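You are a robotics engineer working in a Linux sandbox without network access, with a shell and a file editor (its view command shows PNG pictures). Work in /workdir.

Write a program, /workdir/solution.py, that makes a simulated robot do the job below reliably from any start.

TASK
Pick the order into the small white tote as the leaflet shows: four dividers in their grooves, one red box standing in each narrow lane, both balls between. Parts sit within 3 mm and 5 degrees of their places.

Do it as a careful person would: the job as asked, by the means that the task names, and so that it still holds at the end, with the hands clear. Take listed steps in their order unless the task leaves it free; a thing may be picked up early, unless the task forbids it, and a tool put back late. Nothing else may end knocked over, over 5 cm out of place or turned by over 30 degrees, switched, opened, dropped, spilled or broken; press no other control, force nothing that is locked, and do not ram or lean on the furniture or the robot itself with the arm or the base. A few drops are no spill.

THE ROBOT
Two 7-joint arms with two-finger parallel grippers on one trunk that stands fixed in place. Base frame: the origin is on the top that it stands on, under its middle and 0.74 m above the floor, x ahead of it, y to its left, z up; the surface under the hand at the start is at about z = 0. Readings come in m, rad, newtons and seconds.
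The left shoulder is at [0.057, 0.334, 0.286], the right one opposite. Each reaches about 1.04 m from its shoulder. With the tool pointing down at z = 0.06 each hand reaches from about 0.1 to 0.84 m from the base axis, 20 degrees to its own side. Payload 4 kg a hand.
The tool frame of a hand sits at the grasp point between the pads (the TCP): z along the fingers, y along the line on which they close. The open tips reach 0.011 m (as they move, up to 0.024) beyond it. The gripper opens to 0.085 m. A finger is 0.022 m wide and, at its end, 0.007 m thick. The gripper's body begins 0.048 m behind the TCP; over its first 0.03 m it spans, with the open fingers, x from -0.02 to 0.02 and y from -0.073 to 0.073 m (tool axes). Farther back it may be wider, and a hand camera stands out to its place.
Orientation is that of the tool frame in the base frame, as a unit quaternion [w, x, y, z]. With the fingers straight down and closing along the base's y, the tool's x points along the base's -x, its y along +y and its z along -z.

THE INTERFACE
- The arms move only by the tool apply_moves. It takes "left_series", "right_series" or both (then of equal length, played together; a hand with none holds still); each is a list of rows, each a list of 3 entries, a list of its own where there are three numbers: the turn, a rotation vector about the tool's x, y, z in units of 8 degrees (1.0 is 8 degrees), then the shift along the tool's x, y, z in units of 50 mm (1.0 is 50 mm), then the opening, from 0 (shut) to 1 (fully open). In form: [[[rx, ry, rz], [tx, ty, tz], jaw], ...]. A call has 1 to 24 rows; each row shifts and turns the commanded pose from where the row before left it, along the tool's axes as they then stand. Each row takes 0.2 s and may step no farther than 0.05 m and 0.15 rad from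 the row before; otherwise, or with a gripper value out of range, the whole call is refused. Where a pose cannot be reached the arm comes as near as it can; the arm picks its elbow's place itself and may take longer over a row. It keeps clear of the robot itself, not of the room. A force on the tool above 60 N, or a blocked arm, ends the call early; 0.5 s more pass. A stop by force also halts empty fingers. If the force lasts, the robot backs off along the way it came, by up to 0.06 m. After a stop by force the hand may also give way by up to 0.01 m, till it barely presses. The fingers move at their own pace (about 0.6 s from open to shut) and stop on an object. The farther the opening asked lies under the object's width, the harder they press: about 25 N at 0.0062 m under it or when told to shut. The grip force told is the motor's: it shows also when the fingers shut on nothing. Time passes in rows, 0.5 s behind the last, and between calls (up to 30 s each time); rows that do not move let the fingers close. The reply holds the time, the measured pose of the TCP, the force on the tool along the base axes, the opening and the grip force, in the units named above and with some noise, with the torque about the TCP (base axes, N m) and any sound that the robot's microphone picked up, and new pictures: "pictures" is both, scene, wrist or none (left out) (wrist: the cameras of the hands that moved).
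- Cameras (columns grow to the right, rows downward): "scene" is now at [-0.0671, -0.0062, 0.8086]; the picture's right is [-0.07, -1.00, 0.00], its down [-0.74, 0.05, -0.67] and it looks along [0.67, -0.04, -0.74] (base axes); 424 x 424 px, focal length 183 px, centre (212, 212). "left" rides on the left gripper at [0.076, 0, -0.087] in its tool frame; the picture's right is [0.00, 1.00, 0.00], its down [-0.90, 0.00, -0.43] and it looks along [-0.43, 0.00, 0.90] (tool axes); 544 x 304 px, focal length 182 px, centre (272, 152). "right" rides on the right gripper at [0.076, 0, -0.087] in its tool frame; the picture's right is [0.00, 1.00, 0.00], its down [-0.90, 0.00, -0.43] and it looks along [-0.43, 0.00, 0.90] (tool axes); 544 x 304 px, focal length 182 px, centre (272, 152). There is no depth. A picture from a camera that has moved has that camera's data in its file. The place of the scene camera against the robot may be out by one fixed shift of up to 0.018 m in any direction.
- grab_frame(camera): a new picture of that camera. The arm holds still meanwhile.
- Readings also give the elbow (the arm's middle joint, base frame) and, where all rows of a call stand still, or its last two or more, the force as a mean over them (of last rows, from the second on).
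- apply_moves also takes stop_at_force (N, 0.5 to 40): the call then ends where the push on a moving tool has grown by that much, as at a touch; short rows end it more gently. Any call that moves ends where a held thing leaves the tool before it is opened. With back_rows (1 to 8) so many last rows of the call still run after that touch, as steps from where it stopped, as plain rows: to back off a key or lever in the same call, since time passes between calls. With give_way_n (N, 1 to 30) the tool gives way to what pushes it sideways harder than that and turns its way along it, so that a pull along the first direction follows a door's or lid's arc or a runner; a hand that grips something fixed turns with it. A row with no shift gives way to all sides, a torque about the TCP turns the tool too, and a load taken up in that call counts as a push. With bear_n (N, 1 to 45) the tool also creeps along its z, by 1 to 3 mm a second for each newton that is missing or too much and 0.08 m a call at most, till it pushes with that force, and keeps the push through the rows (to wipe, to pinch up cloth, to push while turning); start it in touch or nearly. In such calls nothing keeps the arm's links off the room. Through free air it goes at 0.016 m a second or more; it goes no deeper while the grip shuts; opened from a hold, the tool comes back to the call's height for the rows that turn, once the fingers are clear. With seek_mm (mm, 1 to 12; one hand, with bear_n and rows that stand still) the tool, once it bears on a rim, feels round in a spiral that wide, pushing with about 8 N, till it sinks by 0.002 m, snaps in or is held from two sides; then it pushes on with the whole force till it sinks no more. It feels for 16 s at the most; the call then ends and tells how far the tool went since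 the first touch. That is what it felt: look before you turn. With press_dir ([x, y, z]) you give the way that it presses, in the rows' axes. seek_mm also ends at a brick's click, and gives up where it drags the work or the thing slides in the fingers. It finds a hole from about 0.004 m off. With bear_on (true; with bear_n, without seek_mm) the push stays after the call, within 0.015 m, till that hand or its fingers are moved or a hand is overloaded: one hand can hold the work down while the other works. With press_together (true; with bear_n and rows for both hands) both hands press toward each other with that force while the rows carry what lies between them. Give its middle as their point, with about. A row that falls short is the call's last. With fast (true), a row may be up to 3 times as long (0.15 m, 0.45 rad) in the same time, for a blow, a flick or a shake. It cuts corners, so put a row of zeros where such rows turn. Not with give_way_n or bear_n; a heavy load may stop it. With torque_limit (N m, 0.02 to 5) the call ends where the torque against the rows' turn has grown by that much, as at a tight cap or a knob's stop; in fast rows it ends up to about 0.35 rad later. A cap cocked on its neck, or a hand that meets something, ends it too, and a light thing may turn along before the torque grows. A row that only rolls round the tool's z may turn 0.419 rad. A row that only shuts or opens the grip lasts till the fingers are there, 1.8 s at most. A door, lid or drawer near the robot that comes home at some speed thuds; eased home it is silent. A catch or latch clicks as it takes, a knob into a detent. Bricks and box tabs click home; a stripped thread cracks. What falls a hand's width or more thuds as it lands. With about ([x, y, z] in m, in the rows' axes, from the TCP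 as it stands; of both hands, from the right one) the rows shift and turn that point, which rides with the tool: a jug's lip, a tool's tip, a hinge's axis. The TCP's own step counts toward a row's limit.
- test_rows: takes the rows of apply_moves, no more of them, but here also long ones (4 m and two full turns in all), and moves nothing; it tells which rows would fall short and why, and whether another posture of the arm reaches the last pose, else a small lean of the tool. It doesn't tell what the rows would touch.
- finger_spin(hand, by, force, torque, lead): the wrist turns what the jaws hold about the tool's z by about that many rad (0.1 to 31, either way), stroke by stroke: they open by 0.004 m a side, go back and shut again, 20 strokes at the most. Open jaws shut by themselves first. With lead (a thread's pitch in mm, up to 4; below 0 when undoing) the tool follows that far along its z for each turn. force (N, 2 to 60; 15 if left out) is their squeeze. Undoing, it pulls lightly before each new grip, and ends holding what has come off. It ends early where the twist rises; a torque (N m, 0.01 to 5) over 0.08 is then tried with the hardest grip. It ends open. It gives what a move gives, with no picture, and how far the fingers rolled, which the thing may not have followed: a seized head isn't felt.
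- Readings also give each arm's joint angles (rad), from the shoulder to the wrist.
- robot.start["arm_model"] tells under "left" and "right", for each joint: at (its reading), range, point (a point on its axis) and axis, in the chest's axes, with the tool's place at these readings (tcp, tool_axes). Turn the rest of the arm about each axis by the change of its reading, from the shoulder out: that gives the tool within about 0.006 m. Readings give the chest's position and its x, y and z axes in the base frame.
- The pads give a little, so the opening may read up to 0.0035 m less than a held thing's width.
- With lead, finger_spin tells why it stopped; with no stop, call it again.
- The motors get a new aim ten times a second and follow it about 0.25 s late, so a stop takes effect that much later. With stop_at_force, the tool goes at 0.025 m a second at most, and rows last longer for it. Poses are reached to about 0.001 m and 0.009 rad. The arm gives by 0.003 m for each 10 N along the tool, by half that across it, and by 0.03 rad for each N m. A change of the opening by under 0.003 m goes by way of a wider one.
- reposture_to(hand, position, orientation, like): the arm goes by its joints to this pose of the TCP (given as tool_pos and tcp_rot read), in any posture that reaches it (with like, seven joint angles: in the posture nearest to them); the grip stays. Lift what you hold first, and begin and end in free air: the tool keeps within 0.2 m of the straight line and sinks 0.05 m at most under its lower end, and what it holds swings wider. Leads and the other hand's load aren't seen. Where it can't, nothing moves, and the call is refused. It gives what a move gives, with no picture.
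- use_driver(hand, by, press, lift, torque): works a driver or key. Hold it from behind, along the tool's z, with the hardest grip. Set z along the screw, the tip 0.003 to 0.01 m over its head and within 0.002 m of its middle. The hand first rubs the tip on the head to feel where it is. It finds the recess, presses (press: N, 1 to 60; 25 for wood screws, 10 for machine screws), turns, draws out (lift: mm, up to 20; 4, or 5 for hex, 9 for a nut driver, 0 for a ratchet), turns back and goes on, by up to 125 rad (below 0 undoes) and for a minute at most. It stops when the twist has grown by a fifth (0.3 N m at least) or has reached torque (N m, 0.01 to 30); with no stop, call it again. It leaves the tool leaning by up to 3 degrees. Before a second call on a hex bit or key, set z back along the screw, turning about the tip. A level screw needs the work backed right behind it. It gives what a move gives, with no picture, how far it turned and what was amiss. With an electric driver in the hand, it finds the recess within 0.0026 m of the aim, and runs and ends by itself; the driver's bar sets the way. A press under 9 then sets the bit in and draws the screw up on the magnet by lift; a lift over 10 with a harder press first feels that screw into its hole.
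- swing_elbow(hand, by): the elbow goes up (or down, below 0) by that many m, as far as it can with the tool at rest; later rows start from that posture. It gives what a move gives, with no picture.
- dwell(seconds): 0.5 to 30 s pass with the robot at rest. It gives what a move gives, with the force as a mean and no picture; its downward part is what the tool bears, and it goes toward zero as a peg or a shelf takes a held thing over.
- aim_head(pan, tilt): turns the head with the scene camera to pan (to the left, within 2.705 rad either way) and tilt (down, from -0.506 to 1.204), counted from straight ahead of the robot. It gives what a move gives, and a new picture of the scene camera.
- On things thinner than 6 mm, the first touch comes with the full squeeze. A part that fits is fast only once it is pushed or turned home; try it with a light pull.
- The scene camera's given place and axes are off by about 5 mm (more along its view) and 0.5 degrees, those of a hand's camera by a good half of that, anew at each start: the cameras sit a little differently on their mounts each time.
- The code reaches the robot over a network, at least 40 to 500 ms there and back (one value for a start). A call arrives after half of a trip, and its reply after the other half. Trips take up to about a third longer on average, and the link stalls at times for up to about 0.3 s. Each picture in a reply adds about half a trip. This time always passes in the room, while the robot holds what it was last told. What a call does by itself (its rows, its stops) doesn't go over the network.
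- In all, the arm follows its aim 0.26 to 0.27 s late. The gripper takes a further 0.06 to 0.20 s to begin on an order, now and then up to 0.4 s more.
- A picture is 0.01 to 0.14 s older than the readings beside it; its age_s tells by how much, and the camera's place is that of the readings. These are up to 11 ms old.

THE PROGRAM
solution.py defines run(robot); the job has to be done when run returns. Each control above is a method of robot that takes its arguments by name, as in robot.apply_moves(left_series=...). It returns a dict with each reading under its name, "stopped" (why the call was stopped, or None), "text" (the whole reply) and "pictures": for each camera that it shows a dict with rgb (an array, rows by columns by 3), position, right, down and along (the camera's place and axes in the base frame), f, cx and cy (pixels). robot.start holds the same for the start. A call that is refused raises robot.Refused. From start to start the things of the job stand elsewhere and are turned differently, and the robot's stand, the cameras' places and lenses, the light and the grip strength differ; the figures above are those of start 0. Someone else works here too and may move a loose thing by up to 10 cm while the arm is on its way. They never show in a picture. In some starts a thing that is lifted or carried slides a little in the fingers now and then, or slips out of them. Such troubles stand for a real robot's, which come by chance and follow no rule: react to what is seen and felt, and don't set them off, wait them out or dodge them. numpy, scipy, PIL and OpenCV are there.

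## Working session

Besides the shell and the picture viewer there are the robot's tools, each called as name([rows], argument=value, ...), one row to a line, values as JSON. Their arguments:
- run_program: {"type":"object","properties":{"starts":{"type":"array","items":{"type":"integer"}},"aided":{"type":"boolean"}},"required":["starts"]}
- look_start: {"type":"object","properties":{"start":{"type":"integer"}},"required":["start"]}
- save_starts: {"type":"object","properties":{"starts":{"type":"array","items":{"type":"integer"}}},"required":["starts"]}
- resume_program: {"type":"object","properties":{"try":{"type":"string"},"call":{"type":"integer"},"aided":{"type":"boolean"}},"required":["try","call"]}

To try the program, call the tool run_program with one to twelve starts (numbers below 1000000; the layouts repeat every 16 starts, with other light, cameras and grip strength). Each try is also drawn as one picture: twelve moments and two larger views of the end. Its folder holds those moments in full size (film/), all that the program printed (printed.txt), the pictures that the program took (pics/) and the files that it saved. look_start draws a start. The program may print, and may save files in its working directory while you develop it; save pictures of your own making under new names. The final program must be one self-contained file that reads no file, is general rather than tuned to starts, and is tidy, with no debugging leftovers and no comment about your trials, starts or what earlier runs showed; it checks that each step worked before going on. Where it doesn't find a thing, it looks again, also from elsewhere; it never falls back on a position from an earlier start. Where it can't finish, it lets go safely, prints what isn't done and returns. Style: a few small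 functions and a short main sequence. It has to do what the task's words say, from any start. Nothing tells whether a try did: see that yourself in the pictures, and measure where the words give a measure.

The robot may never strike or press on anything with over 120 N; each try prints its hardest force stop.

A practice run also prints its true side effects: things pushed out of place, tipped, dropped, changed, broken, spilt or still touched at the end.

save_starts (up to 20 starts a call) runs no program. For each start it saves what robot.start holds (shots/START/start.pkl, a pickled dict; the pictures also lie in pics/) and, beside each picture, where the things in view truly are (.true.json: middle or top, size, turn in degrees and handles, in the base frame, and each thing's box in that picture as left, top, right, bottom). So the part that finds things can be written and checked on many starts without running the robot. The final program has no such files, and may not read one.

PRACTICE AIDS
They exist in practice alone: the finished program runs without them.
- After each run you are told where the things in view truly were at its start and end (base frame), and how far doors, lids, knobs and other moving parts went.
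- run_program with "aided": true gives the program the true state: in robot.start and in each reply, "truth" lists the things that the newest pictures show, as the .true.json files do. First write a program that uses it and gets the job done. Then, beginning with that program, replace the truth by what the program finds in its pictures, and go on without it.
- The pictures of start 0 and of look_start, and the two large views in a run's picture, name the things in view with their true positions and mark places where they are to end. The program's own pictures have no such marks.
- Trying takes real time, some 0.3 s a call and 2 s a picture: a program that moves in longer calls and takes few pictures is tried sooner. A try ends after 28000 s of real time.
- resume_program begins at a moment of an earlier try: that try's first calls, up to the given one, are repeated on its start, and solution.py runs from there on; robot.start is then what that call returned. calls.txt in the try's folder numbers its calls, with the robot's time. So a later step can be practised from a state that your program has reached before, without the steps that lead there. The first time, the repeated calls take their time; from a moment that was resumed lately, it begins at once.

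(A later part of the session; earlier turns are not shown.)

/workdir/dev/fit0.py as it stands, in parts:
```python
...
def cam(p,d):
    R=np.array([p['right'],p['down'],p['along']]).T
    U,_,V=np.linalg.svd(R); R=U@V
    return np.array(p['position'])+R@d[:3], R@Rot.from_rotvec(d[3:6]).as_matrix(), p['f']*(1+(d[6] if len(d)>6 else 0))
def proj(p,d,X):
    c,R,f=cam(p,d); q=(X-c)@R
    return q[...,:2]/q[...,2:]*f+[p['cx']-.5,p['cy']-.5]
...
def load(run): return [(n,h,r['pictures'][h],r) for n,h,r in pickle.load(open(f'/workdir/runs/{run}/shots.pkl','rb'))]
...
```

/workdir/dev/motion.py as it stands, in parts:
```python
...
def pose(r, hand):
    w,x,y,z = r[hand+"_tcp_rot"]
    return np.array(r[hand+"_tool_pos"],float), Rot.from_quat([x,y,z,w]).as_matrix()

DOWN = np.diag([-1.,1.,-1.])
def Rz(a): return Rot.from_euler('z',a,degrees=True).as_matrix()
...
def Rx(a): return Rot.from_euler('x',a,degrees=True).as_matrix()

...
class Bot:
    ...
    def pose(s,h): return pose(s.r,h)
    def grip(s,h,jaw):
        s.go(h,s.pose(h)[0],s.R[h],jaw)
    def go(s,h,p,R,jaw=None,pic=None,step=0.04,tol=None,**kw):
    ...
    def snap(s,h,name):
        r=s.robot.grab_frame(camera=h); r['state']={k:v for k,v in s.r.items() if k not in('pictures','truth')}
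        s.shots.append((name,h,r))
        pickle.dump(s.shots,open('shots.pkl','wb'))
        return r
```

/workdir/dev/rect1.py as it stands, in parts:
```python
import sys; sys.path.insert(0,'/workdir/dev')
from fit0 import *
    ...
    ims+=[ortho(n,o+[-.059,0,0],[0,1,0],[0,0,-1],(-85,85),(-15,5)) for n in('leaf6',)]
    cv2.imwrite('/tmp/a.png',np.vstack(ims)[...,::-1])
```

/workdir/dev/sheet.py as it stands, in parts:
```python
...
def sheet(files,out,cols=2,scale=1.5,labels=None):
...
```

```bash
cd /workdir
python3 -c "
import json,pickle
for s in list(range(16))+[16,19,22,35,38,54,70,86]:
    st=pickle.load(open(f'shots/{s}/start.pkl','rb'))
    t=[x for x in json.load(open(f'shots/{s}/pics/000_scene.true.json'))['things'] if x['name'] in('leaflet','small order tote')]
    print(s, st['left_joint angles'],st['right_joint angles'],*[(x['centre'][:2],x['yaw']) for x in t if s>15 or s==6])
"
```

```text
0 [-0.609, 0.428, -1.29, 1.744, 0.426, 1.299, 2.365] [-0.309, 0.536, -0.96, 1.414, 0.436, 1.417, 2.492]
1 [-0.063, 0.061, -0.319, 1.588, 0.019, 1.494, 2.885] [0.761, 0.293, 0.002, 1.325, 0.0, 1.522, 2.382]
2 [-0.965, 0.497, -1.705, 1.742, 0.494, 1.484, 2.337] [0.103, 0.415, -0.6, 1.529, 0.241, 1.271, 2.409]
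3 [0.548, 0.548, 1.016, 1.438, -0.466, 1.41, -2.667] [0.061, 0.391, -0.623, 1.531, 0.234, 1.295, 2.431]
4 [-0.229, 0.22, -0.695, 1.646, 0.145, 1.328, 2.651] [0.284, 0.155, -0.408, 1.494, 0.061, 1.504, 2.45]
5 [-0.304, 0.382, -0.691, 1.531, 0.248, 1.319, 2.726] [-0.051, 0.346, -0.719, 1.471, 0.229, 1.41, 2.466]
6 [-0.244, 0.281, 0.459, 1.548, -0.127, 1.34, -2.423] [0.874, 0.415, 0.021, 1.222, -0.009, 1.504, 2.288] ([0.246, 0.54], 42.0) ([0.407, 0.23], 45.0)
7 [-1.021, 0.661, -1.637, 1.728, 0.663, 1.487, 2.44] [0.412, 0.412, -0.293, 1.159, 0.115, 1.587, 2.463]
8 [0.061, 0.281, -0.515, 1.414, 0.138, 1.484, 2.569] [-0.086, 0.326, -0.735, 1.463, 0.218, 1.436, 2.489]
9 [1.932, -0.368, 1.325, 1.688, 0.358, 1.55, 2.508] [0.112, 0.387, -0.6, 1.412, 0.218, 1.408, 2.428]
10 [-0.953, 0.576, -1.6, 1.541, 0.578, 1.611, 2.515] [0.351, 0.459, -0.374, 1.417, 0.169, 1.297, 2.407]
11 [-0.215, 0.206, -0.684, 1.564, 0.131, 1.417, 2.662] [0.059, 0.394, -0.625, 1.534, 0.236, 1.29, 2.428]
12 [-0.271, 0.182, -0.667, 1.716, 0.117, 1.283, 2.719] [0.274, 0.159, -0.421, 1.527, 0.065, 1.468, 2.445]
13 [0.04, 0.433, -0.721, 1.475, 0.288, 1.34, 2.361] [-0.817, 0.642, -1.532, 1.587, 0.644, 1.534, 2.409]
14 [-0.71, 0.555, -1.274, 1.644, 0.543, 1.353, 2.496] [0.161, 0.405, -0.539, 1.473, 0.211, 1.321, 2.426]
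15 [0.075, 0.332, -0.534, 1.534, 0.173, 1.319, 2.513] [2.108, -0.517, 1.302, 1.707, 0.496, 1.581, 2.304]
16 [-0.098, 0.354, -0.745, 1.574, 0.246, 1.309, 2.461] [-0.239, 0.293, -0.836, 1.534, 0.218, 1.408, 2.531] ([0.475, 0.0], 90.0) ([0.212, -0.005], 77.0)
19 [2.11, -0.461, 1.34, 1.637, 0.449, 1.611, 2.365] [0.463, 0.229, -0.281, 1.536, 0.065, 1.388, 2.393] ([0.195, -0.017], 81.0) ([0.425, 0.05], 90.0)
22 [-0.375, 0.356, 0.429, 1.356, -0.147, 1.459, -2.344] [0.892, 0.463, 0.026, 1.379, -0.012, 1.3, 2.276] ([0.407, 0.23], 45.0) ([0.246, 0.54], 42.0)
35 [-0.679, 0.578, -1.286, 1.621, 0.565, 1.374, 2.461] [-0.101, 0.363, -0.757, 1.581, 0.257, 1.299, 2.45] ([0.425, 0.05], 90.0) ([0.195, -0.017], 81.0)
38 [-0.086, 0.312, 0.674, 1.396, -0.194, 1.499, -2.393] [0.92, 0.478, 0.016, 1.208, -0.007, 1.454, 2.238] ([0.407, 0.23], 45.0) ([0.246, 0.54], 42.0)
54 [0.016, 0.246, 0.593, 1.463, -0.138, 1.475, -2.566] [0.853, 0.475, -0.026, 1.442, 0.012, 1.225, 2.262] ([0.407, 0.23], 45.0) ([0.246, 0.54], 42.0)
70 [-0.033, 0.086, 0.384, 1.689, -0.033, 1.374, -2.719] [0.922, 0.483, 0.01, 1.185, -0.005, 1.473, 2.229] ([0.246, 0.54], 42.0) ([0.407, 0.23], 45.0)
86 [-0.003, 0.126, 0.576, 1.679, -0.07, 1.356, -2.55] [0.799, 0.384, -0.012, 1.48, 0.005, 1.278, 2.33] ([0.246, 0.54], 42.0) ([0.407, 0.23], 45.0)
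```

```bash
cd /workdir
cat dev/motion.py > solution.py; cat >> solution.py <<'EOF'

def run(robot):
    b=Bot(robot)
    b.go('right',[0.5,-0.25,0.3],DOWN)
    b.go('left',[0.5,0.12,0.26],Rz(90)@DOWN)
    # right camera looks along +y, level
    R=Rx(64.5)@Rz(90)@DOWN
    b.go('right',[0.5,-0.25,0.3],Rz(45)@DOWN)
    b.go('right',[0.5,-0.2,0.3],R)
    b.go('right',[0.5,0.0,0.345],R)
    for j in (1,.6,.25,0.04):
        b.grip('left',j); b.snap('right','x%.2f'%j)
    b.go('right',[0.5,-0.04,0.345],R)
    b.go('left',[0.5,0.12,0.26],Rz(180)@DOWN,.25); b.snap('right','y')
    b.go('right',[0.5,-0.14,0.4],R); b.snap('right','y2')
EOF
```

```text
(no output)
```

run_program(starts=[8], aided=true)

```text
start 8: the program ran to its end; ended at 31 s after 18 calls; force stops 0; side effects: none; picture: runs/010_start8/film.png
truly, at the start (base frame, m): short divider middle [0.44, 0.209, 0.036], turned 90.0 degrees; short divider middle [0.44, 0.251, 0.036], turned 90.0 degrees; short divider middle [0.44, 0.299, 0.036], turned 90.0 degrees; short divider middle [0.44, 0.341, 0.036], turned 90.0 degrees; small red box middle [0.475, -0.372, 0.05], turned -180.0 degrees; small red box middle [0.475, -0.317, 0.05], turned -180.0 degrees; small red box middle [0.475, -0.262, 0.05], turned -180.0 degrees; small red box middle [0.475, -0.207, 0.05], turned -180.0 degrees; toy football middle [0.595, 0.22, 0.029], turned 100.0 degrees; toy ball middle [0.595, 0.31, 0.029], turned 100.0 degrees; small order tote middle [0.475, 0.0, 0.038], turned 90.0 degrees; leaflet middle [0.208, 0.033, 0.133], turned 97.0 degrees
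truly, at the end (base frame, m): short divider middle [0.44, 0.209, 0.036], turned 90.0 degrees; short divider middle [0.44, 0.251, 0.036], turned 90.0 degrees; short divider middle [0.44, 0.299, 0.036], turned 90.0 degrees; short divider middle [0.44, 0.341, 0.036], turned 90.0 degrees; small red box middle [0.475, -0.372, 0.05], turned -180.0 degrees; small red box middle [0.475, -0.317, 0.05], turned -180.0 degrees; small red box middle [0.475, -0.262, 0.05], turned -180.0 degrees; small red box middle [0.475, -0.207, 0.05], turned -180.0 degrees; toy football middle [0.595, 0.22, 0.029], turned 100.0 degrees; toy ball middle [0.595, 0.31, 0.029], turned 100.0 degrees; small order tote middle [0.475, 0.0, 0.038], turned 90.0 degrees; leaflet middle [0.208, 0.033, 0.133], turned 97.0 degrees
r [ 500. -200.  300.] d50 n11 err [  0.1 -16.1   0. ] [-21.41   8.94 -14.48] F [-0.7, 0.3, 0.7] w 0.0851 j7 3.058 t 10.2 right hand out of reach, approached as far as the arm can: row 8 (row 8: joint 6, 7 at its end (1 is at the shoulder); short by 0.004 m and 0.105 rad)
```

```bash
cd /workdir; cat > dev/hand_ortho.py <<'EOF'
import sys; sys.path.insert(0,'/workdir/dev')
from fit0 import *
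from motion import pose
import glob
run=sorted(glob.glob('/workdir/runs/009*'))[0].split('/')[-1]
S={s[0]:s for s in load(run)}
def ortho(name,ax,off,ur,vr,k):
    p=S[name][2]; P,R=pose(S[name][3]['state'],'left')
    u=np.arange(ur[0],ur[1],1/k); v=np.arange(vr[0],vr[1],1/k)
    other=R[:,1-ax]*np.sign(R[:,1-ax]@(p['position']-P))
    X=P+off*other+u[None,:,None]*R[:,ax]*1e-3+v[:,None,None]*R[:,2]*1e-3
    q=proj(p,np.zeros(6),X).astype(np.float32)
    im=cv2.remap(p['rgb'],q[...,0],q[...,1],cv2.INTER_CUBIC)
    im=(255*(im/255.)**.55).astype(np.uint8)
    for a in range(ur[0],ur[1]):
        if a%10==0:
            cv2.line(im,((a-ur[0])*k,0),((a-ur[0])*k,im.shape[0]),(0,160,255))
            if a%20==0: cv2.putText(im,str(a),((a-ur[0])*k+2,12),0,.4,(255,0,0))
    for a in range(vr[0],vr[1]):
        if a%10==0:
            cv2.line(im,(0,(a-vr[0])*k),(im.shape[1],(a-vr[0])*k),(0,160,255)); cv2.putText(im,str(a),(2,(a-vr[0])*k-2),0,.4,(255,0,0))
    return im
a=np.hstack([ortho(n,1,.012,(-80,80),(-110,30),5) for n in('x0.60','x0.25')])
b=np.hstack([ortho('x0.04',1,.012,(-80,80),(-110,30),5),ortho('y2',0,0.01,(-130,136),(-200,33),3)])
W=np.zeros((1400,1600,3),np.uint8); W[:700]=a; W[700:,:b.shape[1]]=b if b.shape[0]==700 else 0
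cv2.imwrite('/tmp/a.png',W[...,::-1])
EOF
sed -i "s/^b=np.hstack.*/b1=ortho('x0.04',1,.012,(-80,80),(-110,30),5); b2=ortho('y2',0,0.01,(-130,136),(-200,33),3)/; s/W\[700:,:b.shape.*/W[700:,:800]=b1; W[700:1399,800:1598]=b2/" dev/hand_ortho.py; python3 dev/hand_ortho.py
```

```text
Traceback (most recent call last):
  File "/workdir/dev/hand_ortho.py", line 5, in <module>
    run=sorted(glob.glob('/workdir/runs/009*'))[0].split('/')[-1]
        ~~~~~~~~~~~~~~~~~~~~~~~~~~~~~~~~~~~~~~~^^^
IndexError: list index out of range
```

View /tmp/a.png

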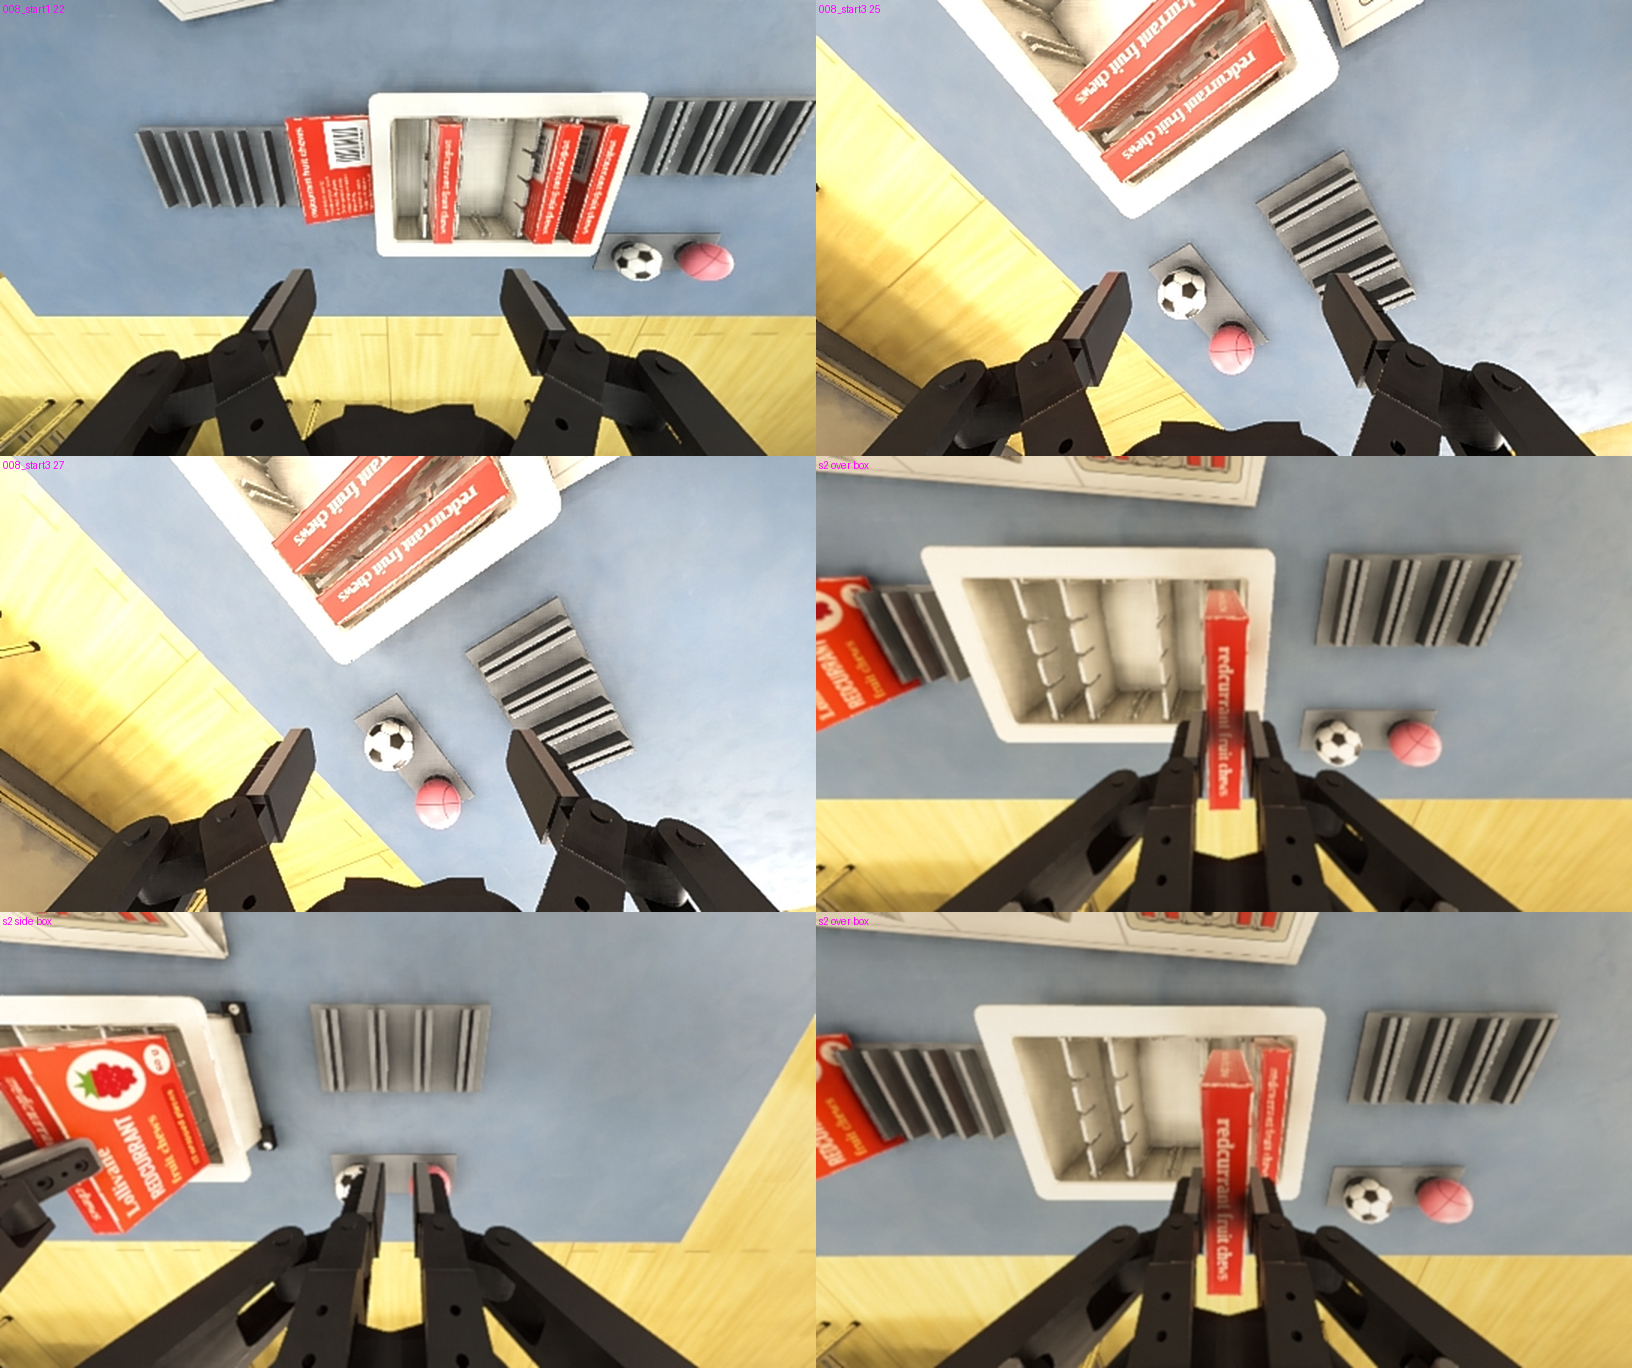

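```bash
cd /workdir; ls; ls dev runs; cat dev/motion.py; cat dev/hand_ortho.py
```

```text
dev
pics
runs
shots
solution.py
start0
dev:
fit0.py
fit1.py
hand_ortho.py
motion.py
rect1.py
sheet.py

runs:
002_start1
003_start8
004_start8
005_start8
006_start8
007_start4
008_start0
008_start1
008_start2
008_start3
008_start5
008_start6
008_start7
008_start9
010_start8
import numpy as np, pickle
from scipy.spatial.transform import Rotation as Rot
np.set_printoptions(suppress=True)
def pose(r, hand):
    w,x,y,z = r[hand+"_tcp_rot"]
    return np.array(r[hand+"_tool_pos"],float), Rot.from_quat([x,y,z,w]).as_matrix()

DOWN = np.diag([-1.,1.,-1.])
def Rz(a): return Rot.from_euler('z',a,degrees=True).as_matrix()
def Ry(a): return Rot.from_euler('y',a,degrees=True).as_matrix()
def Rx(a): return Rot.from_euler('x',a,degrees=True).as_matrix()

def rows_to(p0,R0,p1,R1,jaw,step=0.04,turn=0.13):
    rv = Rot.from_matrix(R0.T@R1).as_rotvec()
    n = max(1,int(np.ceil(max(np.linalg.norm(p1-p0)/step, np.linalg.norm(rv)/turn))))
    rows=[]; R=R0
    for i in range(n):
        rows.append([list(map(float,np.round(rv/n/np.radians(8),9))), list(map(float,R.T@(p1-p0)/n/0.05)), float(jaw)])
        R=R@Rot.from_rotvec(rv/n).as_matrix()
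    return rows

class Bot:
    def __init__(s,robot):
        s.robot=robot; s.r=robot.start; s.jaw={'left':1,'right':1}; s.shots=[]; s.verbose=False; s.hook=None
        s.R={h:pose(s.r,h)[1] for h in s.jaw}
    def pose(s,h): return pose(s.r,h)
    def grip(s,h,jaw):
        s.go(h,s.pose(h)[0],s.R[h],jaw)
    def go(s,h,p,R,jaw=None,pic=None,step=0.04,tol=None,**kw):
        if jaw is not None: s.jaw[h]=jaw
        p=np.array(p,float)
        for it in range(4):
            p0=s.pose(h)[0]
            rows=rows_to(p0,s.R[h],p,R,s.jaw[h],step); n=len(rows); s.R[h]=R
            while rows:
                k=dict(kw); k[h+'_series']=rows[:24]; rows=rows[24:]
                s.r=s.robot.apply_moves(**k)
                if s.r['stopped']:
                    if 'as much as was asked' not in s.r['stopped']:
                        print('STOPPED',s.r['stopped'],s.r['time_s'],s.pose(h)[0]); s.R[h]=s.pose(h)[1]
                    break
            p1,R1=s.pose(h)
            extra=[l for l in s.r['text'].split('\n') if not l.startswith(('left_','right_','time_s','chest','head','left joints','right joints','stopped'))]
            if s.verbose or extra: print(h[0],np.round(p*1000,1),'d%.0f n%d'%(1000*np.linalg.norm(p-p0),n),'err',np.round((p1-p)*1000,1),np.round(np.degrees(Rot.from_matrix(R1@R.T).as_rotvec()),2),'F',s.r[h+'_force'],'w',s.r[h+'_grip_width'],'j7',s.r[h+'_joint angles'][6],'t',s.r['time_s'],*extra)
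            if s.hook: s.hook(h)
            if s.r['stopped'] or tol is None or np.linalg.norm(p1-p)<tol: break
        if pic: s.snap(h,pic)
        return not s.r['stopped']
    def snap(s,h,name):
        r=s.robot.grab_frame(camera=h); r['state']={k:v for k,v in s.r.items() if k not in('pictures','truth')}
        s.shots.append((name,h,r))
        pickle.dump(s.shots,open('shots.pkl','wb'))
        return r
import sys; sys.path.insert(0,'/workdir/dev')
from fit0 import *
from motion import pose
import glob
run=sorted(glob.glob('/workdir/runs/009*'))[0].split('/')[-1]
S={s[0]:s for s in load(run)}
def ortho(name,ax,off,ur,vr,k):
    p=S[name][2]; P,R=pose(S[name][3]['state'],'left')
    u=np.arange(ur[0],ur[1],1/k); v=np.arange(vr[0],vr[1],1/k)
    other=R[:,1-ax]*np.sign(R[:,1-ax]@(p['position']-P))
    X=P+off*other+u[None,:,None]*R[:,ax]*1e-3+v[:,None,None]*R[:,2]*1e-3
    q=proj(p,np.zeros(6),X).astype(np.float32)
    im=cv2.remap(p['rgb'],q[...,0],q[...,1],cv2.INTER_CUBIC)
    im=(255*(im/255.)**.55).astype(np.uint8)
    for a in range(ur[0],ur[1]):
        if a%10==0:
            cv2.line(im,((a-ur[0])*k,0),((a-ur[0])*k,im.shape[0]),(0,160,255))
            if a%20==0: cv2.putText(im,str(a),((a-ur[0])*k+2,12),0,.4,(255,0,0))
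    for a in range(vr[0],vr[1]):
        if a%10==0:
            cv2.line(im,(0,(a-vr[0])*k),(im.shape[1],(a-vr[0])*k),(0,160,255)); cv2.putText(im,str(a),(2,(a-vr[0])*k-2),0,.4,(255,0,0))
    return im
a=np.hstack([ortho(n,1,.012,(-80,80),(-110,30),5) for n in('x0.60','x0.25')])
b1=ortho('x0.04',1,.012,(-80,80),(-110,30),5); b2=ortho('y2',0,0.01,(-130,136),(-200,33),3)
W=np.zeros((1400,1600,3),np.uint8); W[:700]=a; W[700:,:800]=b1; W[700:1399,800:1598]=b2
cv2.imwrite('/tmp/a.png',W[...,::-1])
```

```bash
cd /workdir; cat dev/fit0.py dev/fit1.py dev/sheet.py dev/rect1.py; ls runs/010_start8 runs/008_start0 shots/0 shots/0/pics
```

```text
import numpy as np, pickle, cv2
from scipy.spatial.transform import Rotation as Rot
from scipy.ndimage import map_coordinates, gaussian_filter
from scipy.optimize import least_squares
np.set_printoptions(suppress=True,precision=3,linewidth=150)
def cam(p,d):
    R=np.array([p['right'],p['down'],p['along']]).T
    U,_,V=np.linalg.svd(R); R=U@V
    return np.array(p['position'])+R@d[:3], R@Rot.from_rotvec(d[3:6]).as_matrix(), p['f']*(1+(d[6] if len(d)>6 else 0))
def proj(p,d,X):
    c,R,f=cam(p,d); q=(X-c)@R
    return q[...,:2]/q[...,2:]*f+[p['cx']-.5,p['cy']-.5]
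def ray(p,d,uv):
    c,R,f=cam(p,d); uv=np.array(uv,float)
    return c,R@np.array([(uv[0]+.5-p['cx'])/f,(uv[1]+.5-p['cy'])/f,1])
def load(run): return [(n,h,r['pictures'][h],r) for n,h,r in pickle.load(open(f'/workdir/runs/{run}/shots.pkl','rb'))]
def rect(x,y,yaw,L,W,z,margin,n=30):
    c,s=np.cos(yaw),np.sin(yaw); A=np.array([[c,s,0],[-s,c,0],[0,0,1]])
    t=np.linspace(-1,1,n); P=[];T=[];N=[]
    for sg in(1,-1):
        P+=[np.c_[0*t+sg*W/2,t*(L/2-margin),0*t+z],np.c_[t*(W/2-margin),0*t+sg*L/2,0*t+z]]
        T+=[np.tile([0,1,0],(n,1)),np.tile([1,0,0],(n,1))]
        N+=[np.tile([sg,0,0],(n,1)),np.tile([0,sg,0],(n,1))]
    return np.vstack(P)@A+[x,y,0],np.vstack(T)@A,np.vstack(N)@A
def search(p,d,P,T,N,reach,sign):
    g=gaussian_filter(p['rgb'].astype(float).mean(2),.7)
    u=proj(p,d,P); t=proj(p,d,P+T*1e-3)-u; n=np.c_[-t[:,1],t[:,0]]; n/=np.linalg.norm(n,axis=1,keepdims=True)
    n*=np.sign(((proj(p,d,P+N*1e-3)-u)*n).sum(1))[:,None]
    s=np.arange(-reach,reach+.01,.25); q=u[:,None]+s[None,:,None]*n[:,None]
    v=map_coordinates(g,[q[...,1],q[...,0]],order=3,cval=np.nan)
    gr=np.nan_to_num(sign*np.gradient(v,axis=1)*4); k=gr.argmax(1).clip(1,len(s)-2); i=np.arange(len(k))
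    a,b,c=gr[i,k-1],gr[i,k],gr[i,k+1]
    off=s[k]+.25*.5*(a-c)/np.minimum(a-2*b+c,-1e-6)
    ok=(b>4)&np.isfinite(v).all(1)&(v.min(1)>45)&(abs(off)<reach-.3)
    return u+off[:,None]*n,n,ok
if __name__=='__main__':
    S=[s for s in load('003_start8')+load('004_start8') if s[0] in('a','tote','tote2','tote3','rack','rack1','toteside','tote180','tote90')]
    x=np.array([0,0,0,0,0,0,0, .475,0,0, .247,.166,.075, .207,.126,.072])
    def model(x): return [rect(*x[7:10],*x[10:13],.012),rect(*x[7:10],*x[13:16],.008)]
    for reach in(7,5,3,2,2):
        M=[[search(s[2],x[:7],*m,reach,sg) for m,sg in zip(model(x),(-1,1))] for s in S]
        def res(x,sep=False):
            mm=model(x); r=[[((proj(s[2],x[:7],m[0])-u)*n).sum(1)[ok] for m,(u,n,ok) in zip(mm,ms)] for s,ms in zip(S,M)]
            if sep: return r
            return np.concatenate([b for a in r for b in a])
        o=least_squares(res,x,loss='cauchy',f_scale=.3,x_scale=1e-3); x=o.x
        print(x*1000,np.median(abs(o.fun)))
    for s,r in zip(S,res(x,True)): print(s[0],[(len(a),round(np.median(a),2),round(np.median(abs(a)),2)) for a in r if len(a)])
    np.save('/tmp/x.npy',x)
import sys; sys.path.insert(0,'/workdir/dev')
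from fit0 import *
S=[s for s in load('003_start8')+load('004_start8') if s[0] in('a','tote','tote2','tote3','tote180','tote90','leaf6','leaf7','leaf')]
x=np.array([0,0,0,0,0,0,0, .475,0,0, .247,.166,.075, .207,.126,.074])
def model(x): return [rect(*x[7:10],*x[10:13],.012),rect(*x[7:10],*x[13:16],.008)]
for reach in(7,5,3,2,2):
    M=[[search(s[2],x[:7],*m,reach,sg) for m,sg in zip(model(x),(-1,1))] for s in S]
    def res(x,sep=False):
        mm=model(x); r=[[((proj(s[2],x[:7],m[0])-u)*n).sum(1)[ok] for m,(u,n,ok) in zip(mm,ms)] for s,ms in zip(S,M)]
        if sep: return r
        return np.concatenate([b for a in r for b in a]+[[(x[12]-.075)*0,x[6]*1e5]])
    o=least_squares(res,x,loss='cauchy',f_scale=.3,x_scale=1e-3); x=o.x
    print(x*1000,np.median(abs(o.fun)))
for s,r in zip(S,res(x,True)): print(s[0],[(len(a),float(round(np.median(a),2)),float(round(np.median(abs(a)),2))) for a in r if len(a)])
np.save('/tmp/x.npy',x)
import sys, pickle
from PIL import Image, ImageDraw
def sheet(files,out,cols=2,scale=1.5,labels=None):
    ims=[Image.open(f).convert('RGB') if isinstance(f,str) else Image.fromarray(f) for f in files]
    w=int(max(i.width for i in ims)*scale); h=int(max(i.height for i in ims)*scale)
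    W=Image.new('RGB',(w*cols,h*((len(ims)+cols-1)//cols)))
    for k,i in enumerate(ims):
        i=i.resize((int(i.width*scale),int(i.height*scale)),Image.LANCZOS)
        ImageDraw.Draw(i).text((3,3),labels[k] if labels else (files[k].split('/')[-1] if isinstance(files[k],str) else str(k)),fill=(255,0,255))
        W.paste(i,(w*(k%cols),h*(k//cols)))
    W.save(out)
if __name__=='__main__':
    sheet(sys.argv[4:],sys.argv[1],int(sys.argv[2]),float(sys.argv[3]))
import sys; sys.path.insert(0,'/workdir/dev')
from fit0 import *
S={s[0]:s for s in load('003_start8')[::-1]+load('004_start8')}
S.update({s[0]:s for s in load('003_start8') if s[0].startswith('tote') or s[0].startswith('rack')})
x=np.load('/tmp/x.npy'); d=x[:7]; o=np.array([x[7],x[8],0])
def ortho(name,O,U,V,ur,vr,k=10,grid=10):
    p=S[name][2]
    u=np.arange(ur[0],ur[1],1/k); v=np.arange(vr[0],vr[1],1/k)
    X=np.array(O)+u[None,:,None]*np.array(U)*1e-3+v[:,None,None]*np.array(V)*1e-3
    q=proj(p,d,X).astype(np.float32)
    im=cv2.remap(p['rgb'],q[...,0],q[...,1],cv2.INTER_CUBIC)
    for a in range(ur[0],ur[1]):
        if a%grid==0:
            cv2.line(im,((a-ur[0])*k,0),((a-ur[0])*k,12),(255,0,0)); cv2.putText(im,str(a),((a-ur[0])*k+2,22),0,.4,(255,0,0))
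        cv2.line(im,((a-ur[0])*k,0),((a-ur[0])*k,4),(255,0,0))
    for a in range(vr[0],vr[1]):
        if a%grid==0:
            cv2.line(im,(0,(a-vr[0])*k),(im.shape[1],(a-vr[0])*k),(0,0,255)); cv2.putText(im,str(a),(2,(a-vr[0])*k-2),0,.4,(255,0,0))
    return im
if __name__=='__main__':
    ims=[ortho(n,o+[-.059,0,0],[0,1,0],[0,0,-1],(-85,85),(-78,-45)) for n in('leaf6','leaf7','tote180')]
    ims+=[ortho(n,o+[0,0,.065],[0,1,0],[1,0,0],(-85,85),(-68,-50)) for n in('tote2',)]
    ims+=[ortho(n,o+[-.059,0,0],[0,1,0],[0,0,-1],(-85,85),(-15,5)) for n in('leaf6',)]
    cv2.imwrite('/tmp/a.png',np.vstack(ims)[...,::-1])
runs/008_start0:
calls.txt
film
film.png
pics
printed.txt
shots.pkl
solution.py

runs/010_start8:
calls.txt
film
film.png
pics
printed.txt
shots.pkl
solution.py

shots/0:
pics
start.pkl

shots/0/pics:
000_left.json
000_left.png
000_left.true.json
000_right.json
000_right.png
000_right.true.json
000_scene.json
000_scene.png
000_scene.true.json
```

```bash
cd /workdir; sed -i 's/009\*/010*/' dev/hand_ortho.py; python dev/hand_ortho.py; cat runs/010_start8/solution.py | tail -30; cat runs/010_start8/printed.txt | head -30; python - <<'E'
import sys; sys.path.insert(0,'dev')
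from fit0 import *
from sheet import sheet
S=load('010_start8')
sheet([s[2]['rgb'] for s in S],'/tmp/b.png',2,1.5,[s[0] for s in S])
E
```

```text
                    if 'as much as was asked' not in s.r['stopped']:
                        print('STOPPED',s.r['stopped'],s.r['time_s'],s.pose(h)[0]); s.R[h]=s.pose(h)[1]
                    break
            p1,R1=s.pose(h)
            extra=[l for l in s.r['text'].split('\n') if not l.startswith(('left_','right_','time_s','chest','head','left joints','right joints','stopped'))]
            if s.verbose or extra: print(h[0],np.round(p*1000,1),'d%.0f n%d'%(1000*np.linalg.norm(p-p0),n),'err',np.round((p1-p)*1000,1),np.round(np.degrees(Rot.from_matrix(R1@R.T).as_rotvec()),2),'F',s.r[h+'_force'],'w',s.r[h+'_grip_width'],'j7',s.r[h+'_joint angles'][6],'t',s.r['time_s'],*extra)
            if s.hook: s.hook(h)
            if s.r['stopped'] or tol is None or np.linalg.norm(p1-p)<tol: break
        if pic: s.snap(h,pic)
        return not s.r['stopped']
    def snap(s,h,name):
        r=s.robot.grab_frame(camera=h); r['state']={k:v for k,v in s.r.items() if k not in('pictures','truth')}
        s.shots.append((name,h,r))
        pickle.dump(s.shots,open('shots.pkl','wb'))
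        return r

def run(robot):
    b=Bot(robot)
    b.go('right',[0.5,-0.25,0.3],DOWN)
    b.go('left',[0.5,0.12,0.26],Rz(90)@DOWN)
    # right camera looks along +y, level
    R=Rx(64.5)@Rz(90)@DOWN
    b.go('right',[0.5,-0.25,0.3],Rz(45)@DOWN)
    b.go('right',[0.5,-0.2,0.3],R)
    b.go('right',[0.5,0.0,0.345],R)
    for j in (1,.6,.25,0.04):
        b.grip('left',j); b.snap('right','x%.2f'%j)
    b.go('right',[0.5,-0.04,0.345],R)
    b.go('left',[0.5,0.12,0.26],Rz(180)@DOWN,.25); b.snap('right','y')
    b.go('right',[0.5,-0.14,0.4],R); b.snap('right','y2')
r [ 500. -200.  300.] d50 n11 err [  0.1 -16.1   0. ] [-21.41   8.94 -14.48] F [-0.7, 0.3, 0.7] w 0.0851 j7 3.058 t 10.2 right hand out of reach, approached as far as the arm can: row 8 (row 8: joint 6, 7 at its end (1 is at the shoulder); short by 0.004 m and 0.105 rad)
```

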